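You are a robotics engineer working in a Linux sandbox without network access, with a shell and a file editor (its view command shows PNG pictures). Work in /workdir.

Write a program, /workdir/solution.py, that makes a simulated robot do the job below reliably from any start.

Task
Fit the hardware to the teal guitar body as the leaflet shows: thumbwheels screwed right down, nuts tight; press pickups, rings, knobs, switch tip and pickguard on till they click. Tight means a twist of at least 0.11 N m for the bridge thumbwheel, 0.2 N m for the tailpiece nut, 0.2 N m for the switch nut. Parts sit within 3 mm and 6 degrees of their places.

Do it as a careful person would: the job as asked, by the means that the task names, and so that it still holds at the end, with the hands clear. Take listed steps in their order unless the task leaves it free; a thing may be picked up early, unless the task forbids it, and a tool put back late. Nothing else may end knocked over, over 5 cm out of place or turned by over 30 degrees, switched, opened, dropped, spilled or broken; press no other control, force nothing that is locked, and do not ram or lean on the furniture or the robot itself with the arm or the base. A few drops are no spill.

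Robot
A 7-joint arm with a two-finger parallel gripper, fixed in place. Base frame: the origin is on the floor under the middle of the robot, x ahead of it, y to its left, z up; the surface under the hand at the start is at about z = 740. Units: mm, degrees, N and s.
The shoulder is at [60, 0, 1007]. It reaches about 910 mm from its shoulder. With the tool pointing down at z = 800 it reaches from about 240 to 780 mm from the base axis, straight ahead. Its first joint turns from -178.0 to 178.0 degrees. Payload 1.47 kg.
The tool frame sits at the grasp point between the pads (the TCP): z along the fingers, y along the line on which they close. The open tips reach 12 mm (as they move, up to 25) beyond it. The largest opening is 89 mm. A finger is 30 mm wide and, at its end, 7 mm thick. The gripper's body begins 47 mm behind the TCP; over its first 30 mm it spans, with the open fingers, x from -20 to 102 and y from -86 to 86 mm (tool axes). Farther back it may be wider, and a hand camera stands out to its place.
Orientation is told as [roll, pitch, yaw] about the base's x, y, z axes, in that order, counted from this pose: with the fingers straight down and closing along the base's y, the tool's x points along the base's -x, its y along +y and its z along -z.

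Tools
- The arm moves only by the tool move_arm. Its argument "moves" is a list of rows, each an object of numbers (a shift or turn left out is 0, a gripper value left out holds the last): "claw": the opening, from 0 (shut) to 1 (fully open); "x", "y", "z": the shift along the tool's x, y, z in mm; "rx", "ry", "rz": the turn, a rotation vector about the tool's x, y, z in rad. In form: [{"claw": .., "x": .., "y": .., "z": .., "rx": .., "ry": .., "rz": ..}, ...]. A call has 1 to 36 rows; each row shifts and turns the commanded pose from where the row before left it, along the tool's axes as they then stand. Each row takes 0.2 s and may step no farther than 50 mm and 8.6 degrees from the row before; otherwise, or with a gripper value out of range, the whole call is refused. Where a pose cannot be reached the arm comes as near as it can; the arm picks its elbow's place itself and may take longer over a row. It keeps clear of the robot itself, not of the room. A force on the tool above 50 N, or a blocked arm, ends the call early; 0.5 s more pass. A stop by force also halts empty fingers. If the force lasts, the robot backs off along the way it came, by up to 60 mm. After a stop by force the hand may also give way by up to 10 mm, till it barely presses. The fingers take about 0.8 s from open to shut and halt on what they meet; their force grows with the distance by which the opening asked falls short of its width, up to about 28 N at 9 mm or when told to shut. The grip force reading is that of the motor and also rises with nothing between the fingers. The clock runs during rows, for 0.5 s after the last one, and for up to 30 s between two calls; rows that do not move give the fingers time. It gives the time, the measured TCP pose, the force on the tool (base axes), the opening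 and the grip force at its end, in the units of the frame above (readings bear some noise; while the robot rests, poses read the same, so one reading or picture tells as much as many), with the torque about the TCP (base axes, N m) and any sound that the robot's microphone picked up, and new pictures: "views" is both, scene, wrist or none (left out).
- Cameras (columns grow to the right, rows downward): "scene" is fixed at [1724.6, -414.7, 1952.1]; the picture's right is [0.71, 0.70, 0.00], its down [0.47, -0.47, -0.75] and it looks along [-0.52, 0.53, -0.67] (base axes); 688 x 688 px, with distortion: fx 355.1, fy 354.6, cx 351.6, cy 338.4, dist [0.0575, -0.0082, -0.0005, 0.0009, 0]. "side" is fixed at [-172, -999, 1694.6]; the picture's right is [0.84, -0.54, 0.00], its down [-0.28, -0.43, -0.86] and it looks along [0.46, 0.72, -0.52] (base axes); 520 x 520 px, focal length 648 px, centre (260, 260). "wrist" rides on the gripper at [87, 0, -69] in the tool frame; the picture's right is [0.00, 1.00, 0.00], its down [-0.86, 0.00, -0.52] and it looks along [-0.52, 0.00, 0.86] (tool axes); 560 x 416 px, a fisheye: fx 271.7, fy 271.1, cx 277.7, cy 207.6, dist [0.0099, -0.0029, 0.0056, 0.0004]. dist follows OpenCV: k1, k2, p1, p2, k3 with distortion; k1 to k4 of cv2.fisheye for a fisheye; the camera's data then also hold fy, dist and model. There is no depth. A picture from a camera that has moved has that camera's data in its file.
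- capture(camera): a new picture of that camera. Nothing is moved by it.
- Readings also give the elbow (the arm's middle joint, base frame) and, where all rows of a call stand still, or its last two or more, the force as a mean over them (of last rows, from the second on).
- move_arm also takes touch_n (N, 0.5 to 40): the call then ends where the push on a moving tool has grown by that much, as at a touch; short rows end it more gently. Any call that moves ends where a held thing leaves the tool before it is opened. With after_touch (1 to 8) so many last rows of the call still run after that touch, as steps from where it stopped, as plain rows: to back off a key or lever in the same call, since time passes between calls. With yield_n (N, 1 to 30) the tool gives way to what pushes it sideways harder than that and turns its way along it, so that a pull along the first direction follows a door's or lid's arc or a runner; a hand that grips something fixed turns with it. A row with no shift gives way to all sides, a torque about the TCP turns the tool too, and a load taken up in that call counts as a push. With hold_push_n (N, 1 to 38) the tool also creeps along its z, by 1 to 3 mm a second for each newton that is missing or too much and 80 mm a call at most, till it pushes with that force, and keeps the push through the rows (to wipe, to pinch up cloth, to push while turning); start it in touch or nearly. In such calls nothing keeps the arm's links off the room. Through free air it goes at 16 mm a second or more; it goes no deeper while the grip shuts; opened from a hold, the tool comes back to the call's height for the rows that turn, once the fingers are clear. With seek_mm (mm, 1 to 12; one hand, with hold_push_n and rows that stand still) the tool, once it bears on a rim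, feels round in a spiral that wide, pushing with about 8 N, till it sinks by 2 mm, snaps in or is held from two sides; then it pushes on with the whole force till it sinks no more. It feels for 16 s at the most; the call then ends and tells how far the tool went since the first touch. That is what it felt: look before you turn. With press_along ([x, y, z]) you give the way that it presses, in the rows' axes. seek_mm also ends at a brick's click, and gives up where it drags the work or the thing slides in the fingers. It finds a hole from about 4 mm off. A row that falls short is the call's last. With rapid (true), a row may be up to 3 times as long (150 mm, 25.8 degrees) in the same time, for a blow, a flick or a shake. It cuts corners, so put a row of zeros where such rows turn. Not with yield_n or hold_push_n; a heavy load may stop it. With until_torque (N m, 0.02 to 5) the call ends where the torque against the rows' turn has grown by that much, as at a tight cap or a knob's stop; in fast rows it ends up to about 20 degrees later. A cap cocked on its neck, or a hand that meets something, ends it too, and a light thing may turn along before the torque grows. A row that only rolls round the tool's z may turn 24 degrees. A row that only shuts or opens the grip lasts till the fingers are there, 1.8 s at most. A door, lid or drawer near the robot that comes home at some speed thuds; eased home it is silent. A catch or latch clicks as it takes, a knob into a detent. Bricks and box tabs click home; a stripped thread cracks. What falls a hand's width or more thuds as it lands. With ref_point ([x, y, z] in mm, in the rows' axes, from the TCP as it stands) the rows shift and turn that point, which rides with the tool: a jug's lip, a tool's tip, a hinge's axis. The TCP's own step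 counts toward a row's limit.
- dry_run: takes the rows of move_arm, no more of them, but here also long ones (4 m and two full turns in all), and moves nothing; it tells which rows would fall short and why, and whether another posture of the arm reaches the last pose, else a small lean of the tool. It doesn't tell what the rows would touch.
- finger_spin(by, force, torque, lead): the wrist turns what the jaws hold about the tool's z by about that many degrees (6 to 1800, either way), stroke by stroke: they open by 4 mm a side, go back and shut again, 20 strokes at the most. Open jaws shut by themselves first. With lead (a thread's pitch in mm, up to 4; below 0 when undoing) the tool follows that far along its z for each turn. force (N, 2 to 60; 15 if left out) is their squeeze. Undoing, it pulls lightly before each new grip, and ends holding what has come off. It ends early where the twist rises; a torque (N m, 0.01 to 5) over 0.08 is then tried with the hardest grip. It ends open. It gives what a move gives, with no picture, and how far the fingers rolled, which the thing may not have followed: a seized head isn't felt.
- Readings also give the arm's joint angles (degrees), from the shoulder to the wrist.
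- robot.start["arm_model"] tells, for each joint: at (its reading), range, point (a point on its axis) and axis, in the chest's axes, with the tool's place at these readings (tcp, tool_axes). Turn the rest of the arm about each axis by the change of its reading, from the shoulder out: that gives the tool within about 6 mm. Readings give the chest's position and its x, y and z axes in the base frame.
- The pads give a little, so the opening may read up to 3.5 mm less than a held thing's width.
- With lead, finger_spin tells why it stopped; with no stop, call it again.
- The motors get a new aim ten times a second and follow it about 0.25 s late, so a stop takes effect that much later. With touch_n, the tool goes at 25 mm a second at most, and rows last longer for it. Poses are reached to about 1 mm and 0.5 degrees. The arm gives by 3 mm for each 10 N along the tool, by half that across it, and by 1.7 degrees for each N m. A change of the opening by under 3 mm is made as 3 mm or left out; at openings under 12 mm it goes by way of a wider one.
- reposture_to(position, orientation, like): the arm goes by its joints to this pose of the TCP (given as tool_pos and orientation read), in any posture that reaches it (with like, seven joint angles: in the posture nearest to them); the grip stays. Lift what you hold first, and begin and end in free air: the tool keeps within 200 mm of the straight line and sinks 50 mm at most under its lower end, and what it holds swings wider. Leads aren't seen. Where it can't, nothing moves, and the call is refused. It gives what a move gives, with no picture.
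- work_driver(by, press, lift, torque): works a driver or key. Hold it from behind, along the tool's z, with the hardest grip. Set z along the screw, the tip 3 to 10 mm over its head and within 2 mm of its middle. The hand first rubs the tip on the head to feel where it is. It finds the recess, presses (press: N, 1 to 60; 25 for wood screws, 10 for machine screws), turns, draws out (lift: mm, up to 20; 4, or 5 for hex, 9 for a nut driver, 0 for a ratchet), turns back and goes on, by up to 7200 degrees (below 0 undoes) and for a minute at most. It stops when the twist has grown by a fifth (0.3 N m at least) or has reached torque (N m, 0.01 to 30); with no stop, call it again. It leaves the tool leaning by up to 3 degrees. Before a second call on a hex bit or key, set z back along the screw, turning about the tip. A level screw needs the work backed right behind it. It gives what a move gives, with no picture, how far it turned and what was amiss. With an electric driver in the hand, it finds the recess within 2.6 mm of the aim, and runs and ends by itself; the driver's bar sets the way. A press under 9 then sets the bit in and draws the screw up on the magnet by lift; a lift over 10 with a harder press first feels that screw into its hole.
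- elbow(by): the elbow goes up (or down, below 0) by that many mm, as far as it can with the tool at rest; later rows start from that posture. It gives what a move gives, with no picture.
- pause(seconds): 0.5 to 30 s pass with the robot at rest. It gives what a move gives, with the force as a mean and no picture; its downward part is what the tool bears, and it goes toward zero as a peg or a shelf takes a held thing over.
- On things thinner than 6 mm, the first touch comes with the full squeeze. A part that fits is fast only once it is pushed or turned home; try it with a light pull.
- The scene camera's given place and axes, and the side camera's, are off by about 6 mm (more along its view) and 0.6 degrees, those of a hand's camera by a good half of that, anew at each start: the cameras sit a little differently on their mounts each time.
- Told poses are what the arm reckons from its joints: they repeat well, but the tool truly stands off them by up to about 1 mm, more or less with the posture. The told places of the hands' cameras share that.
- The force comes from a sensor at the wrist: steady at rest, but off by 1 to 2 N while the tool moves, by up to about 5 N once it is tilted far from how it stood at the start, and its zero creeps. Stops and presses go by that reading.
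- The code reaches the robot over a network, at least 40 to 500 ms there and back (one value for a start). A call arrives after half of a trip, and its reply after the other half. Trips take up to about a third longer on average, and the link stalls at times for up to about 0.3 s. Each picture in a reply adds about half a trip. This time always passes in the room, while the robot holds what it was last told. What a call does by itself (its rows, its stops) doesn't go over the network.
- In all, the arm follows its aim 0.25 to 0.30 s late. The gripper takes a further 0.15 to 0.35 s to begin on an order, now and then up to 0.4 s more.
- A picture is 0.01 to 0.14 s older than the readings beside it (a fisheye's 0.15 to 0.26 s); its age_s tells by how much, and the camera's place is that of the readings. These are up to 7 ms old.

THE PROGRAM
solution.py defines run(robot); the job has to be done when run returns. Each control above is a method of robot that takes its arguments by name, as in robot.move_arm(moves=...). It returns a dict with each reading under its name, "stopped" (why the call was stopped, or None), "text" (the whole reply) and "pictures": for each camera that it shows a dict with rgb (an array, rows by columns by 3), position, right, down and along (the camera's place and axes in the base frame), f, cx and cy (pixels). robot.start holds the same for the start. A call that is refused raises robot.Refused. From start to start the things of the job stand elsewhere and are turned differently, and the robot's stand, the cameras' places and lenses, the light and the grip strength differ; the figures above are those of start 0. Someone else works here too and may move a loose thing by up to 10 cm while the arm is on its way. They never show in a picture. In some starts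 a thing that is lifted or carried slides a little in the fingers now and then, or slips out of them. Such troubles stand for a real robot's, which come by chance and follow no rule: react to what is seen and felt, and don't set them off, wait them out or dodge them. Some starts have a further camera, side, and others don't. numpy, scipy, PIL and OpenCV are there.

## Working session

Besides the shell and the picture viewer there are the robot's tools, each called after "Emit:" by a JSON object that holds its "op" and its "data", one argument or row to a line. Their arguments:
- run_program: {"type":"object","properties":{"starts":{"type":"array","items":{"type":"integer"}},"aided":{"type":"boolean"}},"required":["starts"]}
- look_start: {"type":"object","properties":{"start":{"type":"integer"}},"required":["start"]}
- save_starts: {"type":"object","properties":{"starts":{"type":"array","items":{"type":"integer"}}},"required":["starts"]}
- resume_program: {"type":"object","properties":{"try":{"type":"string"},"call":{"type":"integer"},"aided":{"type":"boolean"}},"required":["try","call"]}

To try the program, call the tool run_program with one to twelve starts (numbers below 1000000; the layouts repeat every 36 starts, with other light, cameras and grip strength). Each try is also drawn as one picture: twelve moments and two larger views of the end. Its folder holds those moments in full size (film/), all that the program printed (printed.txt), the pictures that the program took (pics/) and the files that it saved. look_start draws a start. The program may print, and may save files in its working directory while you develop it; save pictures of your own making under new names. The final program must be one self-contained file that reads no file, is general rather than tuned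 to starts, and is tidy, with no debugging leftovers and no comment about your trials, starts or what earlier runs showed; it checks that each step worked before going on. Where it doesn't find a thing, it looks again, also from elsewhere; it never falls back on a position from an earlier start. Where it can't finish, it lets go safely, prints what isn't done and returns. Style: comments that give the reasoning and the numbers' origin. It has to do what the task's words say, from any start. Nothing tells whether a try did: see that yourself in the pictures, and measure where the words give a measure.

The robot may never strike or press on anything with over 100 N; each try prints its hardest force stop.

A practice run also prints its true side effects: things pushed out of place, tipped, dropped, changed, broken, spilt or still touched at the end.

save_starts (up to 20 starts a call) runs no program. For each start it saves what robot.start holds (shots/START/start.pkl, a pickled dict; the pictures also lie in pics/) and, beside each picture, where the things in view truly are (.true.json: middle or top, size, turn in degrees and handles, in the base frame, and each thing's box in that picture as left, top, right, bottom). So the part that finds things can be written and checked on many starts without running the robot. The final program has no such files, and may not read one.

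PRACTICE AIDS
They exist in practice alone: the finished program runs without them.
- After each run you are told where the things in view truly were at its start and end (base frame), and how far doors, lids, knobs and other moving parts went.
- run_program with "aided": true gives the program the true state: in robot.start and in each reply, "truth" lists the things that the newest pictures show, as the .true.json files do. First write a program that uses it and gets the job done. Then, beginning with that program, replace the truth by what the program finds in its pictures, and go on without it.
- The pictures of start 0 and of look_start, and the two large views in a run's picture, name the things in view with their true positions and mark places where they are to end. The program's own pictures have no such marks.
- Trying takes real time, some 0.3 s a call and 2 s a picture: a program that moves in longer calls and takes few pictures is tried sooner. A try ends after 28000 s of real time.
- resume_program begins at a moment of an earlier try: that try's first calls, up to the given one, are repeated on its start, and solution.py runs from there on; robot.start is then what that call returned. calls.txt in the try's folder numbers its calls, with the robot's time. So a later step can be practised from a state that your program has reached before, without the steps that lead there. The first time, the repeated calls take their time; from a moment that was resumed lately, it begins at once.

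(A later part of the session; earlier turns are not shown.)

```bash
cd /workdir; cat dev/p1_geom.py dev/p2_shape.py dev/p3_pic.py
```

```text
import collections
import functools
import itertools

import numpy as np
import cv2
from scipy import ndimage
from scipy.linalg import block_diag
from scipy.spatial import ConvexHull
from scipy.spatial.distance import cdist
from scipy.spatial.transform import Rotation

X, Y, Z = np.eye(3)


NOTES = []  # dev


def note(*things):  # dev
    for hook in NOTES:  # dev
        hook(*things)  # dev


def turn(axis, degrees):
    """Rotation matrix about a unit axis."""
    return cv2.Rodrigues(np.radians(degrees) * np.asarray(axis, float))[0]


def rotvec(R):
    return Rotation.from_matrix(R).as_rotvec()


def pose(p=(0, 0, 0), R=np.eye(3)):
    T = np.eye(4)
    T[:3, :3], T[:3, 3] = R, p
    return T


def inv(T):
    return pose(-T[:3, :3].T @ T[:3, 3], T[:3, :3].T)


def apply(T, points):
    return np.asarray(points, float) @ T[:3, :3].T + T[:3, 3]


def shifted(T, by):
    """The pose moved by a vector of the base frame."""
    return pose(T[:3, 3] + by, T[:3, :3])


def unit(v):
    return v / np.maximum(np.linalg.norm(v, axis=-1, keepdims=True), 1e-9)


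def angle(a, b):
    return float(np.degrees(np.arccos(np.clip(unit(a) @ unit(b), -1, 1))))


def align(a, b):
    """The smallest rotation that takes direction a to direction b."""
    axis = np.cross(a, b)
    if np.linalg.norm(axis) < 1e-6:
        axis = np.cross(a, X if abs(a[0]) < 0.7 else Y)
    return turn(unit(axis), angle(a, b))


def nudged(T, step):
    """The pose shifted by step[:3] and turned about its own origin by step[3:] (rad)."""
    return pose(T[:3, 3] + step[:3], cv2.Rodrigues(np.array(step[3:6], float))[0] @ T[:3, :3])


def gap(A, B):
    """Distance (mm) and angle (degrees) between two poses."""
    return np.linalg.norm(A[:3, 3] - B[:3, 3]), np.degrees(np.linalg.norm(rotvec(A[:3, :3].T @ B[:3, :3])))
from p1_geom import *


def ring_of(radius, z, at=(0, 0), n=32):
    a = np.arange(n) * 2 * np.pi / n
    return np.c_[at[0] + radius * np.cos(a), at[1] + radius * np.sin(a), np.full(n, z)]


def rect(w, l, z, at=(0, 0), cut=0.0):
    """Corners of a w by l rectangle at height z; `cut` chamfers them."""
    a, b = w / 2, l / 2
    half = [(a, cut - b), (a, b - cut), (a - cut, b), (cut - a, b)] if cut else [(a, -b), (a, b)]
    xy = np.r_[half, -np.array(half)] + at
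    return np.c_[xy, np.full(len(xy), z)]


def block(w, l, z0, z1, at=(0, 0), cut=0.0):
    return np.r_[rect(w, l, z0, at, cut), rect(w, l, z1, at, cut)]


def rod(diameter, z0, z1, at=(0, 0)):
    return np.r_[ring_of(diameter / 2, z0, at), ring_of(diameter / 2, z1, at)]


class Solid:
    """A convex piece, kept as its corners, face planes and edges."""

    def __init__(self, corners):
        hull = ConvexHull(corners)
        self.corners = corners[hull.vertices]
        self.planes = np.unique(hull.equations.round(5), axis=0)
        self.middle = (corners.min(0) + corners.max(0)) / 2
        self.radius = np.linalg.norm(corners - self.middle, axis=1).max()
        self.edges = []
        normals = hull.equations[:, :3]
        for i, (face, neighbours) in enumerate(zip(hull.simplices, hull.neighbors)):
            for k, j in enumerate(neighbours):
                if j > i and normals[i] @ normals[j] < 0.9999:
                    a, b = corners[np.delete(face, k)]
                    self.edges.append((a, b, normals[i], normals[j]))

    def depth(self, points):
        """How far points lie inside (below 0: about that far outside)."""
        return -(points @ self.planes[:, :3].T + self.planes[:, 3]).max(-1)

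    def hides(self, points, eye, margin=-0.15):
        """Whether the piece, grown by `margin`, lies between the points and the eye."""
        rays = eye - points
        t = np.clip(((self.middle - points) * rays).sum(1) / (rays * rays).sum(1), 0, 1)
        near = np.linalg.norm(points + t[:, None] * rays - self.middle, axis=1) < self.radius + 2 * abs(margin)
        height = points[near] @ self.planes[:, :3].T + self.planes[:, 3] - margin
        rate = rays[near] @ self.planes[:, :3].T
        cross = -height / np.where(np.abs(rate) < 1e-9, 1e-9, rate)
        enter = np.where(rate < -1e-9, cross, 0).max(1)
        leave = np.where(rate < -1e-9, 1, cross).min(1)
        near[near] = np.maximum(enter, 0) < np.minimum(leave, 1)
        return near


class Shape:
    """A rigid thing: convex pieces, and outlines drawn on its faces (holes, dots, rims)."""

    def __init__(self, pieces=(), marks=(), step=2.0):
        self.solids = [Solid(np.asarray(p, float)) for p in pieces]
        edges = [e + (e[2] @ e[3] < 0.85,) for s in self.solids for e in s.edges]
        for line, normal in marks:
            edges += [(a, b, normal, normal, True) for a, b in zip(line, np.roll(line, -1, 0))]
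        rows = []
        for a, b, n1, n2, sharp in edges:
            length = np.linalg.norm(b - a)
            count = max(1, round(length / step))
            for k in range(count):
                rows.append(np.r_[a + (b - a) * (k + 0.5) / count, (b - a) / count, n1, n2, sharp])
        rows = np.array(rows)
        self.points, self.spans, self.side1, self.side2 = np.split(rows[:, :12], 4, axis=1)
        self.sharp = rows[:, 12] > 0
        low, high = self.points.min(0), self.points.max(0)
        self.middle = (low + high) / 2
        inside = np.random.default_rng(0).uniform(low, high, (1000, 3))
        self.core = inside[np.max([s.depth(inside) for s in self.solids], 0) > 0.8][:60]

    def hides(self, points, eye, margin=-0.15):
        hidden = np.zeros(len(points), bool)
        for solid in self.solids:
            hidden |= solid.hides(points, eye, margin)
        return hidden

    def facing(self, eye):
        """Indices of the edge samples that face the eye: creases, marks and the silhouette."""
        rays = unit(eye - self.points)
        f1, f2 = (rays * self.side1).sum(1), (rays * self.side2).sum(1)
        return np.flatnonzero(np.where(self.sharp, np.maximum(f1, f2) > 0.1, f1 * f2 < 0))

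    def seen_from(self, eye):
        index = self.facing(eye)
        return index[~self.hides(self.points[index], eye)]
from p2_shape import *

# The wrist camera on the tool, as the robot tells it: 31.14 degrees in from the tool's z.
MOUNT = pose((86.66, 0, -69.38), turn(Y, -31.14) @ np.c_[Y, -X, Z])


def finger_reach(width):
    """How far the tips lie beyond the TCP: they swing on 55 mm links, from 12 (open) to 25 mm."""
    return np.sqrt(55 ** 2 - (width / 2 - 8.5) ** 2) - 29.85


@functools.lru_cache(None)
def finger_shape(width):
    """Both fingers in the tool frame: a 30 by 7 mm plate, a rib behind it, and the links above."""
    tip, pieces = finger_reach(width), []
    for side in (1, -1):
        inner = side * width / 2
        pieces += [block(30, 7, tip - 40, tip, (0, inner + side * 3.5)),
                   block(20, 13, tip - 40, tip - 16, (0, inner + side * 6.5)),
                   np.r_[rect(34, 20, tip - 36, (0, inner + side * 16)), rect(40, 66, -60, (0, side * 47))]]
    return Shape(pieces, step=1000)


def fingertips(width):
    """The last millimetre of both fingers."""
    tip = finger_reach(width)
    return Shape([block(30, 7, tip - 1, tip, (0, side * (width / 2 + 3.5))) for side in (1, -1)], step=1000)


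class Eye:
    """Where the wrist camera truly sits on the tool."""

    def __init__(self):
        self.mount = MOUNT.copy()
        self.wood = np.zeros(3)


def ramp(value, none, full):
    return np.clip((value - none) / (full - none), 0, 1)


def log_colour(rgb):
    """Redness, blueness and brightness as logarithms, so that a cast or an exposure only shifts them."""
    r, g, b = np.moveaxis(np.log(rgb + np.float32(4)), -1, 0)
    return np.stack([r - g, b - g, g], -1)


def share(colour, tint):
    """How well a tint, counted from the bench's wood, goes with a colour (0 to 1)."""
    red, blue, light = np.moveaxis(tint, -1, 0)
    shade = np.minimum(light, 0)
    warm, cool = red + 0.08 * shade, blue - 0.15 * shade
    if colour == "plain":
        return ramp(cool, 0.12, 0.22) * ramp(red, 0.08 - 0.08 * shade, -0.04 - 0.08 * shade) * ramp(red, -0.7, -0.5)
    if colour == "pale":
        return share("plain", tint) * ramp(light, -2.0, -1.5)
    if colour == "cream":
        return ramp(cool, 0.03, 0.1) * ramp(cool, 0.36, 0.28) * ramp(warm, 0.04, -0.02) * ramp(light, -2.0, -1.5) * ramp(red, -0.7, -0.5)
    if colour == "gold":
        return ramp(blue - 0.22 * shade + 2 * np.minimum(red, 0), -0.2, -0.35) * ramp(warm, 0.32, 0.22) * ramp(red, -0.5, -0.4)
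    if colour == "orange":
        return ramp(cool, -0.2, -0.4) * ramp(warm, 0.15, 0.25)
    if colour == "teal":
        return ramp(red, -0.5, -0.8)
    if colour == "felt":
        return ramp(warm, 0.02, 0.1) * ramp(warm, 0.7, 0.6) * ramp(cool, 0.12, 0.22)
    if colour == "wood":
        return ramp(np.abs(blue - 0.22 * shade), 0.2 - 0.06 * shade, 0.12 - 0.06 * shade) * ramp(np.abs(red + 0.11 * shade), 0.13, 0.08)
    return np.minimum(sum(share(c, tint) for c in colour.split()), 1)


class Picture:
    def __init__(self, data, width, eye):
        told = pose(data["position"], Rotation.from_matrix(np.c_[data["right"], data["down"], data["along"]]).as_matrix())
        self.tool = told @ inv(MOUNT)
        self.eye, self.width, self.rgb = eye, width, data["rgb"]
        self.focal = np.array([data["f"], data["fy"]])
        self.centre = np.array([data["cx"], data["cy"]])
        self.dist = data["dist"]

    def soft(self):
        """The picture with its grain evened out: the root makes the noise alike in dark and bright parts."""
        return cv2.GaussianBlur(np.sqrt(self.rgb.astype(np.float32) + 6), (0, 0), 0.6)

    def tint(self):
        """Log colour against the bench's wood; the wood in this very picture sets the exposure."""
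        tint = log_colour(self.soft ** 2 - 6) - self.eye.wood
        few = tint[::4, ::4].reshape(-1, 3)
        wood = few[(np.abs(few[:, 0]) < 0.06) & (np.abs(few[:, 1]) < 0.09) & (few[:, 2] > -1), 2]
        return (tint - (0, 0, np.percentile(wood, 70) if len(wood) > 200 else 0)).astype(np.float32)

    def grain(self):
        """Edge direction at each pixel as a complex number of twice the angle; it averages to 0 on clutter."""
        g = cv2.Sobel(self.soft, -1, 1, 0, scale=1 / 8) + 1j * cv2.Sobel(self.soft, -1, 0, 1, scale=1 / 8)
        field = (g * g).sum(2) / ((np.abs(g) ** 2).sum(2) + 0.45 ** 2)
        return ndimage.gaussian_filter(field.astype(np.complex64), 1.0)

    @property
    def camera(self):
        return self.tool @ self.eye.mount

    def project(self, points):
        q = apply(inv(self.camera), points)
        r = np.maximum(np.hypot(q[..., 0], q[..., 1]), 1e-9)
        t = np.arctan2(r, q[..., 2])
        k, t2 = self.dist, t * t
        bent = t * (1 + t2 * (k[0] + t2 * (k[1] + t2 * (k[2] + t2 * k[3]))))
        return self.centre + self.focal * q[..., :2] * (bent / r)[..., None]

    def rays(self, pixels):
        xy = (np.asarray(pixels, float) - self.centre) / self.focal
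        bent = np.maximum(np.hypot(xy[..., 0], xy[..., 1]), 1e-9)
        t, k = bent, self.dist
        for _ in range(6):
            t2 = t * t
            t = bent / (1 + t2 * (k[0] + t2 * (k[1] + t2 * (k[2] + t2 * k[3]))))
        return np.concatenate([xy * (np.sin(t) / bent)[..., None], np.cos(t)[..., None]], -1) @ self.camera[:3, :3].T

    def sample(self, image, pixels):
        flat = pixels.reshape(-1, 2).astype(np.float32)
        count = len(flat)
        flat = np.resize(flat, (count // 1024 + 1, 1024, 2))
        out = cv2.remap(image, flat, None, cv2.INTER_LINEAR, borderMode=cv2.BORDER_REPLICATE)
        return out.reshape((-1,) + image.shape[2:])[:count].reshape(pixels.shape[:-1] + image.shape[2:])

    def clear(self, points, pixels):
        """Whether points lie in the frame and are not behind the hand."""
        u, v = pixels[..., 0], pixels[..., 1]
        ok = (u > 6) & (u < 553) & (v > 6) & (v < 360) & (np.hypot(u - 278, v - 208) < 285)
        ok[ok] = ~finger_shape(round(self.width)).hides(apply(inv(self.tool), points[ok]), self.eye.mount[:3, 3], 0.6)
        return ok


Fit = collections.namedtuple("Fit", "T quality evidence")


def edge_terms(pic, shape, T, reach, others=()):
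    """Looks for each visible model edge along its normal, up to `reach` px away."""
    eye = pic.camera[:3, 3]
    index = shape.seen_from(apply(inv(T), eye))
    points, spans = apply(T, shape.points[index]), shape.spans[index] @ T[:3, :3].T
    pixels = pic.project(points)
    keep = pic.clear(points, pixels)
    for other, where in others:
        keep[keep] = ~other.hides(apply(inv(where), points[keep]), apply(inv(where), eye))
    points, spans, pixels, index = points[keep], spans[keep], pixels[keep], index[keep]
    if len(points) == 0:
        return None
    slope = (pic.project(points[:, None] + 0.1 * np.eye(3)) - pixels[:, None]) / 0.1
    along = np.einsum("ni,nij->nj", spans, slope)
    length = np.linalg.norm(along, axis=1)
    normal = unit(along)[:, ::-1] * (1, -1)
    offsets = np.arange(-reach - 1.5, reach + 1.51, 0.5)
    smear = unit(along) * np.clip(length, 2, 6)[:, None]
    grid = (pixels[:, None, None] + offsets[None, :, None, None] * normal[:, None, None]
            + np.array([-0.4, 0, 0.4])[None, None, :, None] * smear[:, None, None])
    profile = pic.sample(pic.soft, grid).mean(2)
    step = profile[:, 3:] - profile[:, :-3]
    strength = np.linalg.norm(step, axis=2) / 1.5
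    offsets = offsets[:-3] + 0.75
    mid = strength[:, 1:-1]
    peak = (mid >= strength[:, :-2]) & (mid > strength[:, 2:])
    merit = peak * mid / (mid + 1.0) * np.exp(-0.5 * (offsets[1:-1] / (0.7 * reach)) ** 2)
    best = merit.argmax(1) + 1
    rows = np.arange(len(best))
    a, b, c = (strength[rows, best + k] for k in (-1, 0, 1))
    miss = offsets[best] + 0.25 * np.clip((a - c) / np.minimum(a - 2 * b + c, -1e-6), -2, 2)
    found = (merit.max(1) > 0) * b * b / (b * b + 0.35 ** 2)
    return dict(points=points, pull=np.einsum("nij,nj->ni", slope, normal), miss=miss, found=found,
                size=np.minimum(length, 5) / 3, pixels=pixels, normal=normal, index=index)


def stiffness(sigma, axes=np.eye(3)):
    """Inverse covariance of a pose that is known to sigma: mm along, and degrees about, three axes."""
    both = block_diag(axes, axes)
    return both / np.r_[sigma[:3], np.radians(sigma[3:])] ** 2 @ both.T


def fit(pics, shape, T, reaches, sigma, axes=np.eye(3), others=(), eye=None):
    """Gauss-Newton fit of a pose to the edges in the pictures."""
    prior, hold = T, stiffness(sigma, axes)
    if eye:
        hold = block_diag(hold, stiffness((4, 4, 4, 0.5, 0.5, 0.5)))
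    for reach in reaches:
        rows, miss, weight, size = [], [], [], []
        for pic in pics:
            e = edge_terms(pic, shape, T, reach, others)
            if e is None:
                continue
            row = np.c_[e["pull"], np.cross(e["points"] - T[:3, 3], e["pull"])]
            if eye:
                R = pic.tool[:3, :3]
                row = np.c_[row, -e["pull"] @ R, -np.cross(e["points"] - pic.camera[:3, 3], e["pull"]) @ R]
            rows.append(row), miss.append(e["miss"]), weight.append(e["found"]), size.append(e["size"])
        if not rows:
            return Fit(T, 0.0, 0.0)
        J, miss, weight, size = (np.concatenate(a) for a in (rows, miss, weight, size))
        back = np.r_[prior[:3, 3] - T[:3, 3], rotvec(prior[:3, :3] @ T[:3, :3].T)]
        if eye:
            back = np.r_[back, MOUNT[:3, 3] - eye.mount[:3, 3], rotvec(MOUNT[:3, :3] @ eye.mount[:3, :3].T)]
        step = np.zeros(J.shape[1])
        for scale in (0.6, 0.45, 0.3, 0.3):
            w = weight * size / (1 + ((miss - J @ step) / (scale * reach)) ** 2) ** 2
            step = np.linalg.solve((J.T * w) @ J + hold, (J.T * w) @ miss + hold @ back)
        T = nudged(T, step[:6])
        if eye:
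            eye.mount = nudged(eye.mount, step[6:])
    quality = (weight * size * np.exp(-0.5 * ((miss - J @ step) / 0.8) ** 2)).sum() / size.sum()
    return Fit(T, quality, (quality - 0.25) * size.sum())
```

```bash
cd /workdir; cat dev/p4_parts.py dev/p5_arm.py dev/p6_grasp.py
```

```text
from p3_pic import *


def disc(diameter, z, at=(0, 0), facing=1):
    """A round mark (a hole, dot or cap) on a face that looks up (1) or down (-1)."""
    return ring_of(diameter / 2, z, at, 16), facing * Z


def bores(diameter, top, places=((0, 0),), bottom=0):
    return [disc(diameter, z, at, facing) for at in places for z, facing in ((top, 1), (bottom, -1))]


def pickup(width, bevel, rows, dot):
    body = np.r_[rect(64, width - 6, 0), block(70, width, 3, 24, cut=3), rect(70 - 2 * bevel, width - 2 * bevel, 27.2, cut=3 - bevel)]
    return Shape([body], [disc(dot, 27.6, (x, y)) for x in range(-25, 26, 10) for y in rows])


POSTS = [(-37, 73), (37, 73)]
STUDS = [(-41, 123), (41, 123)]
POTS = [(-94, 117), (-94, 77), (-94, 37)]
SWITCH = (-94, -15)
SOCKETS = [(-79, -69), (-79, -117)]
CAVITIES = [(25, 39), (-32, 19), (-89, 39)]
GUARD = np.array([(-44.5, 16), (-29, 22.5), (35, 18.5), (41, 10), (41, -16.5), (36, -21), (-35.5, -20.5), (-44, 9)])

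BODY = Shape(
    [rod(d, 0, h, at) for at in POSTS for d, h in ((5, 22), (10.5, 3))]
    + [rod(d, 0, h, at) for at in STUDS for d, h in ((6, 22), (14, 2.5))]
    + [rod(d, 0, h, at) for at in POTS for d, h in ((5.7, 17.5), (8.4, 5))]
    + [rod(d, 0, h, SWITCH) for d, h in ((9, 11), (6.5, 15), (4, 26))]
    + [rod(12.7, 0, 8.3, at) for at in SOCKETS],
    [(rect(71, w, 0, (0, y)), Z) for y, w in CAVITIES] + [disc(8.5, 8.3, at) for at in SOCKETS]
    + [disc(4, -11.5, (x, y)) for x in (-16, 16) for y in (-146, -181)])

SHAPES = {
    "thumbwheel": Shape([rod(22, 0, 8)], bores(4.7, 8)),
    "tailpiece nut": Shape([rod(14, 0, 4.5), rod(25, 4.5, 13.1)], bores(5.8, 13.1)),
    "switch nut": Shape([rod(25.9, 0, 8.8)], bores(10.5, 8.8)),
    "knob": Shape([np.r_[rod(21.9, 0, 15.2), ring_of(7.3, 18.6)]], [disc(7, 0, facing=-1)]),
    "switch tip": Shape([np.r_[rod(12, 0, 16), ring_of(3.5, 20)]], [disc(6, 0, facing=-1)]),
    "tailpiece": Shape([block(104, 20, 0, 7), np.r_[block(52, 20, 7, 13), rect(45.3, 13.2, 16.3)]],
                       bores(8, 7, [(-41, 0), (41, 0)])),
    "bridge": Shape([block(88, 14.1, 0, 11)] + [block(7.8, 5.9, 11, 13, (x, 0)) for x in range(-25, 26, 10)],
                    bores(6, 11, [(-37, 0), (37, 0)])),
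    "bridge pickup": pickup(38, 1.4, (-9, 9), 4.9),
    "middle pickup": pickup(18.2, 3, (0,), 4.4),
    "neck pickup": pickup(38, 3, (-9, 9), 5.5),
    "ring": Shape([block(82.3, 5.6, 1, 8.5, (0, y)) for y in (-22.4, 22.4)]
                  + [block(5.6, 50.4, 1, 8.5, (x, 0)) for x in (-38.35, 38.35)]),
    "control plate": Shape([block(172, 32, 0, 3)], bores(10.4, 3, [(x, 0) for x in (68, 28, -12, -64)])),
    "pickguard": Shape([np.array([(x, y, z) for x, y in GUARD for z in (0, 3)])],
                       [disc(4.5, 3, (x, 0)) for x in (-24, 24)]),
}
from p4_parts import *

DOWN = np.diag([-1.0, 1.0, -1.0])   # the tool's axes at orientation (0, 0, 0)
WIDEST = 89.0
HAND = np.r_[rect(122, 172, -47, (41, 0)), rect(170, 172, -80, (40, 0)), rect(110, 110, -260)]
CRUISE = 835.0


class Trouble(Exception):
    """A step that did not work."""


class Lost(Trouble):
    """A thing is not found, though it was looked for from several places."""


class Slip(Trouble):
    """The held part has left the fingers."""


class Refusal(Trouble):
    """The robot has refused a call."""


def tool_axes(yaw, tilt=0.0):
    """Fingers down, turned by yaw; a tilt above 0 raises the camera's side."""
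    return turn(Z, yaw) @ DOWN @ turn(Y, tilt)


class Arm:
    def __init__(self, robot):
        self.robot, self.last, self.eye = robot, robot.start, Eye()
        model, chest = robot.start["arm_model"], np.array(robot.start["chest position"])
        self.points, self.axes = np.array(model["point"]) + chest, unit(np.array(model["axis"], float))
        self.rest, self.limits = np.array(model["at"]), np.array(model["range"])
        self.rest_pose = pose(model["tcp"] + chest, Rotation.from_matrix(np.array(model["tool_axes"]).T).as_matrix())
        self.offsets = []
        self.load = np.zeros((0, 3))   # corners of the held part, in the tool frame
        self.tall = np.zeros((0, 3))   # points on things that reach above the cruising height
        self.held = 0.0                # width of the held part
        self.clicked = False

    def forward(self, q):
        R, t, points, axes = np.eye(3), np.zeros(3), [], []
        for point, axis, change in zip(self.points, self.axes, q - self.rest):
            points.append(R @ point + t), axes.append(R @ axis)
            step = turn(axis, change)
            t, R = t + R @ (point - step @ point), R @ step
        return pose(t, R) @ self.rest_pose, np.array(points), np.array(axes)

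    def posture(self, T, seed=None):
        """Elbow-up joint angles for a tool pose, or None."""
        wrist = T[:3, 3] - 247 * T[:3, 2] - self.points[1]
        if np.linalg.norm(wrist) > 790:
            return None
        if seed is None:
            q = np.array([np.degrees(np.arctan2(wrist[1], wrist[0])), 20, 0, 90, 0, 70, 0.0])
            now = self.forward(q)[0]
            now = align(now[:3, 2], T[:3, 2]) @ now[:3, :3]
            q[6] = np.degrees(np.arctan2(T[:3, 0] @ now[:, 1], T[:3, 0] @ now[:, 0]))
        else:
            q = seed.copy()
        share = np.array([1, 1, 0.3, 1, 1, 1, 1])
        for _ in range(40):
            now, points, axes = self.forward(q)
            error = np.r_[T[:3, 3] - now[:3, 3], 300 * cv2.Rodrigues(T[:3, :3] @ now[:3, :3].T)[0][:, 0]]
            if np.linalg.norm(error) < 0.2:
                if seed is None:
                    q[6] = (q[6] + 180) % 360 - 180
                return q if np.all((q > self.limits[:, 0] + 3) & (q < self.limits[:, 1] - 3)) else None
            J = np.r_[np.cross(axes, now[:3, 3] - points).T, 300 * axes.T] * share
            step = np.degrees(share * (J.T @ np.linalg.solve(J @ J.T + 100 * np.eye(6), error)))
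            q = q + step * min(1, 15 / np.abs(step).max())
            q[3] = max(q[3], 12)
        return None

    @property
    def told(self):
        R = Rotation.from_euler("xyz", self.last["orientation"], degrees=True).as_matrix()
        return pose(self.last["tool_pos"], R @ DOWN)

    @property
    def T(self):
        """The tool's pose, in the frame that the camera's readings use."""
        return nudged(self.told, np.mean(self.offsets, 0)) if self.offsets else self.told

    @property
    def q(self):
        return np.array(self.last["joint angles"])

    @property
    def width(self):
        return self.last["grip_width"]

    @property
    def force(self):
        return np.array(self.last.get("mean force", self.last["force"]))

    def call(self, name, **arguments):
        try:
            self.last = getattr(self.robot, name)(**arguments)
        except self.robot.Refused as why:
            raise Refusal(f"{name} was refused: {why}") from why
        self.clicked |= any(line.startswith("heard") and ("snap" in line or "click" in line) for line in self.last["text"].splitlines())
        if self.held and (self.width < self.held / 2 or "left the tool" in str(self.last["stopped"])):
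            self.let_go()
            raise Slip("the part slipped out of the fingers")
        return self.last

    def let_go(self):
        self.held, self.load = 0.0, np.zeros((0, 3))

    def look(self):
        pic = Picture(self.robot.capture(camera="wrist")["pictures"]["wrist"], self.width, self.eye)
        told = self.told
        self.offsets.append(np.r_[pic.tool[:3, 3] - told[:3, 3], rotvec(pic.tool[:3, :3] @ told[:3, :3].T)])
        return pic

    def rows(self, start, end, step):
        spin, shift = rotvec(start[:3, :3].T @ end[:3, :3]), end[:3, 3] - start[:3, 3]
        count = int(max(1, np.ceil(np.linalg.norm(shift) / step), np.ceil(np.degrees(np.linalg.norm(spin)) / 8)))
        return [dict(zip(("x", "y", "z", "rx", "ry", "rz"),
                         map(float, np.r_[shift @ start[:3, :3] @ cv2.Rodrigues(spin * k / count)[0], spin] / count)))
                for k in range(count)]

    def move(self, *targets, step=40.0, still=2, **options):
        """Straight lines through the targets; returns why the call was stopped, or None."""
        rows, start = [], self.T
        for target in targets:
            rows += self.rows(start, target, step)
            start = target
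        rows += [{}] * still
        for first in range(0, len(rows), 36):
            if self.call("move_arm", moves=rows[first:first + 36], **options)["stopped"]:
                break
        return self.last["stopped"]

    def shift(self, by, **options):
        return self.move(shifted(self.T, by), **options)

    def settle(self, T):
        """Corrects the last millimetre: the readings are steadier than the moves."""
        for _ in range(3):
            if np.all(np.less(gap(T, self.T), (0.25, 0.3))):
                break
            self.move(T)

    def feel(self, T, step=5.0, force=3.0):
        """Goes to T unless something is in the way, and returns the distance that is left.

        The force wanders by 1 to 2 N on the move, so a stop counts only if it comes again at the same place.
        """
        for attempt in range(5):
            before = self.T
            if not self.move(T, step=step, touch_n=force) or (attempt and gap(before, self.T)[0] < 0.8):
                break
        return gap(T, self.T)[0]

    def grip(self, width):
        self.call("move_arm", moves=[{"claw": float(np.clip(width / WIDEST, 0, 1))}, {}, {}, {}])

    def lowest(self, T):
        """Height of the lowest corner of the hand and of what it holds."""
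        tips = rect(30, self.width + 14, finger_reach(self.width))
        return apply(T, np.r_[tips, HAND, self.load])[:, 2].min()

    def raised(self, T, floor):
        """A reachable pose over T with all of the hand above the floor; far out it lies nearer to the base."""
        rise = floor - self.lowest(T)
        if rise <= 0:
            return T
        inward = -unit((T[:3, 3] - self.points[0]) * (1, 1, 0))
        for back in range(0, 161, 20):
            high = shifted(T, rise * Z + back * inward)
            if self.posture(high) is not None:
                return high
        raise Trouble("a pose is out of reach")

    def clear(self, T):
        """Whether the hand, in any roll, keeps off the tall things."""
        x, y, z = apply(inv(T), self.tall).T
        return not np.any((z < 30) & (np.hypot(x, y) < np.where(z < -35, 135, 60)))

    def swing(self, T, direct=False):
        """Goes to T by the joints, rising first by as much as that path sags."""
        floor = CRUISE
        for _ in range(4):
            start, end = self.raised(self.T, floor), self.raised(T, floor)
            first, last = self.posture(start, self.q), self.posture(end)
            if last is None:
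                raise Trouble("a pose is out of reach")
            path = [self.forward(q)[0] for q in np.linspace(self.q if first is None else first, last, 12)]
            sag = CRUISE - min(map(self.lowest, path))
            if sag < 4:
                break
            floor += sag + 2
        if not direct and gap(start, end)[0] > 100 and not all(map(self.clear, path)):
            return False
        if gap(start, self.T)[0] > 4:
            self.move(start, still=0)
        told = nudged(end, -np.mean(self.offsets, 0)) if self.offsets else end
        angles = Rotation.from_matrix(told[:3, :3] @ DOWN).as_euler("xyz", degrees=True)
        try:
            self.call("reposture_to", position=told[:3, 3].tolist(), orientation=angles.tolist(), like=last.tolist())
        except Refusal:
            return False
        return True

    def azimuth(self, point):
        return np.degrees(np.arctan2(point[1], point[0] - self.points[0, 0]))

    def travel(self, T):
        """Up, across by the joints, and down to T; if need be by way of a pose nearer to the base."""
        if not self.swing(T):
            azimuth = self.azimuth((self.T[:3, 3] + T[:3, 3]) / 2)
            self.swing(pose(self.points[0] + turn(Z, azimuth) @ (420, 0, -70), tool_axes(azimuth + 180)), True)
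            if not self.swing(T, True):
                raise Trouble("the arm finds no way to a pose")
        if self.lowest(T) > CRUISE - 15:
            if gap(T, self.T)[0] > 3:
                self.move(T)
        else:
            self.move(self.raised(T, CRUISE - 5), still=0)
            if self.feel(T, force=4) > 3:
                raise Trouble("the hand met something on its way down")

    def roll(self, degrees):
        count = int(abs(degrees) // 23) + 1
        self.call("move_arm", moves=[{"rz": float(np.radians(degrees) / count)}] * count + [{}] * 2)

    def orbit(self, point, back=95.0, rolls=(-120, 0, 120)):
        """Pictures of a point from all round: only the wrist rolls, which carries the camera in a circle."""
        azimuth = self.azimuth(point)
        rolls = sorted(rolls, reverse=bool(self.q[6] > 0))
        for lean in range(0, 61, 8):
            R = tool_axes(azimuth + 180, lean)
            T = pose(point - back * R[:, 2], R)
            T = T @ pose(-max(0, CRUISE - 10 - self.lowest(T)) / -R[2, 2] * Z)
            q = self.posture(T)
            if q is not None and q[3] > 30 and self.clear(T):
                break
        self.travel(T @ pose(R=turn(Z, rolls[0])))
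        pics = []
        for change in np.diff(rolls, prepend=rolls[0]):
            self.roll(change)
            pics.append(self.look())
        return pics
from p5_arm import *

# Where the pads may bear: closing axis (None: any diameter), width, and two corners of the middle plane.
# The holds along z serve only to move a part that lies on its side.
HOLDS = {
    "thumbwheel": [(None, 22, (0, 0, 0), (0, 0, 8)), (Z, 8, (-7, -7, 4), (7, 7, 4))],
    "tailpiece nut": [(None, 25, (0, 0, 4.5), (0, 0, 13)), (Z, 13, (-5, -5, 6.5), (5, 5, 6.5))],
    "switch nut": [(None, 26, (0, 0, 0), (0, 0, 8.8)), (Z, 8.8, (-9, -9, 4.4), (9, 9, 4.4))],
    "knob": [(None, 22, (0, 0, 0), (0, 0, 15)), (Z, 18.6, (-5, -5, 9.3), (5, 5, 9.3))],
    "switch tip": [(None, 12, (0, 0, 0), (0, 0, 16)), (Z, 20, (-2, -2, 10), (2, 2, 10))],
    "tailpiece": [(Y, 20, (-26, 0, 0), (26, 0, 13)), (Y, 20, (-52, 0, 0), (52, 0, 7)), (Z, 16.3, (-22, -6, 8.1), (22, 6, 8.1))],
    "bridge": [(Y, 14, (-44, 0, 0), (44, 0, 11)), (Z, 12.5, (-44, -7, 6.2), (44, 7, 6.2))],
    "bridge pickup": [(Y, 38, (-32, 0, 3), (32, 0, 24)), (X, 70, (0, -16, 3), (0, 16, 24))],
    "middle pickup": [(Y, 18, (-32, 0, 3), (32, 0, 24)), (X, 70, (0, -6, 3), (0, 6, 24))],
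    "neck pickup": [(Y, 38, (-32, 0, 3), (32, 0, 24)), (X, 70, (0, -16, 3), (0, 16, 24))],
    "ring": [(Y, 50.3, (-41, 0, 1), (41, 0, 8.5)), (X, 82.3, (0, -25, 1), (0, 25, 8.5))],
    "control plate": [(Y, 32, (-86, 0, 0), (86, 0, 3))],
    "pickguard": [(Y, 41.5, (-29, 0, 0), (35, 0, 3))],
}
# Thin parts that lie on stilts, far out: the hand may also cant about their length, which adds reach.
STILTS = {"control plate": 8, "pickguard": 12}
SIDES = np.arange(-14, 14.1, 1.0)   # shifts of a grasp along the tool's x that are tried


class Grasp:
    """A way to hold a part: the tool's pose G in the part's frame, and the two faces that the pads may bear on."""

    def __init__(self, G, width, faces, handicap=0.0, play=0.0):
        self.G, self.width, self.faces, self.handicap, self.play = G, width, faces, handicap, play

    def room(self, P, points, play):
        """For each of the SIDES, how far the hand must draw back (below 0) to clear the points, with the part at P."""
        x, y, z = apply(inv(P @ self.G), points).T
        shut, wide = self.width / 2, min(self.width + play, WIDEST) / 2
        y, tip, room = np.abs(y), max(finger_reach(2 * shut), finger_reach(2 * wide)), np.zeros(len(SIDES))
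        # Fingertips, their ribs, two pairs of links, the body, and the camera and wrist, each with a margin.
        for x0, x1, y0, y1, front in ((-16, 16, shut - 0.5, wide + 8, tip + 1), (-12, 12, shut, wide + 14.5, tip - 15),
                                      (-19, 19, -1, wide + 28, tip - 33), (-23, 23, -1, wide + 44, -25),
                                      (-24, 106, -1, 88, -42), (-50, 125, -1, 88, -74)):
            near = (y > y0) & (y < y1) & (z < front) & (x > x0 + SIDES[0]) & (x < x1 + SIDES[-1])
            across = x[near] - SIDES[:, None]
            room = np.minimum(room, np.where((across > x0) & (across < x1), z[near] - front, 0).min(1, initial=0))
        return room

    def holds(self, sides=0.0, room=0.0):
        """How deep the part reaches in between both pads, and a cost that prefers a deep, central hold."""
        x, _, z = np.moveaxis(apply(inv(self.G), self.faces), -1, 0)
        x, z = x - np.reshape(sides, (-1, 1, 1)), z - np.reshape(room, (-1, 1, 1))
        depth = np.minimum(finger_reach(self.width) - z, 15 - np.abs(x))
        bite, on = np.maximum(depth.max(2).min(1), 0.01), (depth > 0) + 1e-9
        x_on, z_on = (np.average(a, (1, 2), on) for a in (x, z))
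        return bite, 6 / bite + (np.hypot(x_on - x.mean((1, 2)), z_on - z.mean((1, 2))) + 0.5 * np.abs(x_on)) / 20

    def best(self, room, play):
        """The best of the shifted and drawn back grasps, its bite and its cost."""
        bite, cost = self.holds(SIDES, room)
        k = cost.argmin()
        return Grasp(self.G @ pose((SIDES[k], 0, room[k])), self.width, self.faces, self.handicap, play), bite[k], cost[k]

    def slant(self, *poses):
        """The cost of leaning the hand, with the part at each of the poses."""
        return self.handicap + sum((np.degrees(np.arccos(np.clip(-P[2, :3] @ self.G[:3, 2], -1, 1))) / 40) ** 2 for P in poses)


def grasps(kind, P, leans):
    """All ways to turn the hand to a part that lies at P, each as deep as is of use."""
    up = P[:3, :3].T @ Z
    for number, (axis, width, low, high) in enumerate(HOLDS[kind]):
        low, high = np.array(low, float), np.array(high, float)
        lines = [np.linspace(a, b, min(int(b - a) + 1, 44 if b - a > 40 else 12)) for a, b in zip(low, high)]
        patch = np.stack(np.meshgrid(*lines), -1).reshape(-1, 3)
        if axis is None:
            level = unit(np.cross(Z, up)) if abs(up[2]) < 0.995 else X
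            closings = [turn(Z, a) @ level for a in range(0, 360, 15)]
        else:
            closings = [axis, -axis]
        slides = [s for s in (0, -20, 20, -40, 40, -60, 60) if abs(s) <= high[0] - 10 or s == 0]
        for closing in (c for c in closings if abs(c @ up) < 0.6):
            faces = np.array([patch + closing * width / 2, patch - closing * width / 2])
            straight = -Z if abs(closing[2]) < 0.5 else Y
            for lean, cant in itertools.product(leans, (0, -5, 5, -10, 10) if kind in STILTS else (0,)):
                R = turn(X, cant) @ np.c_[np.cross(closing, straight), closing, straight] @ turn(Y, lean)
                for slide in slides if R[:, 2] @ up < -0.28 else ():
                    middle = (low + high) / 2 + slide * X
                    near = faces[:, np.abs((patch - middle) @ R[:, 0]) < 15]
                    depth = min(((near - middle) @ R[:, 2]).max() + 2, 14)
                    yield Grasp(pose(middle + (depth - finger_reach(width)) * R[:, 2], R), width, faces, abs(cant) / 5 + number / 5)
```

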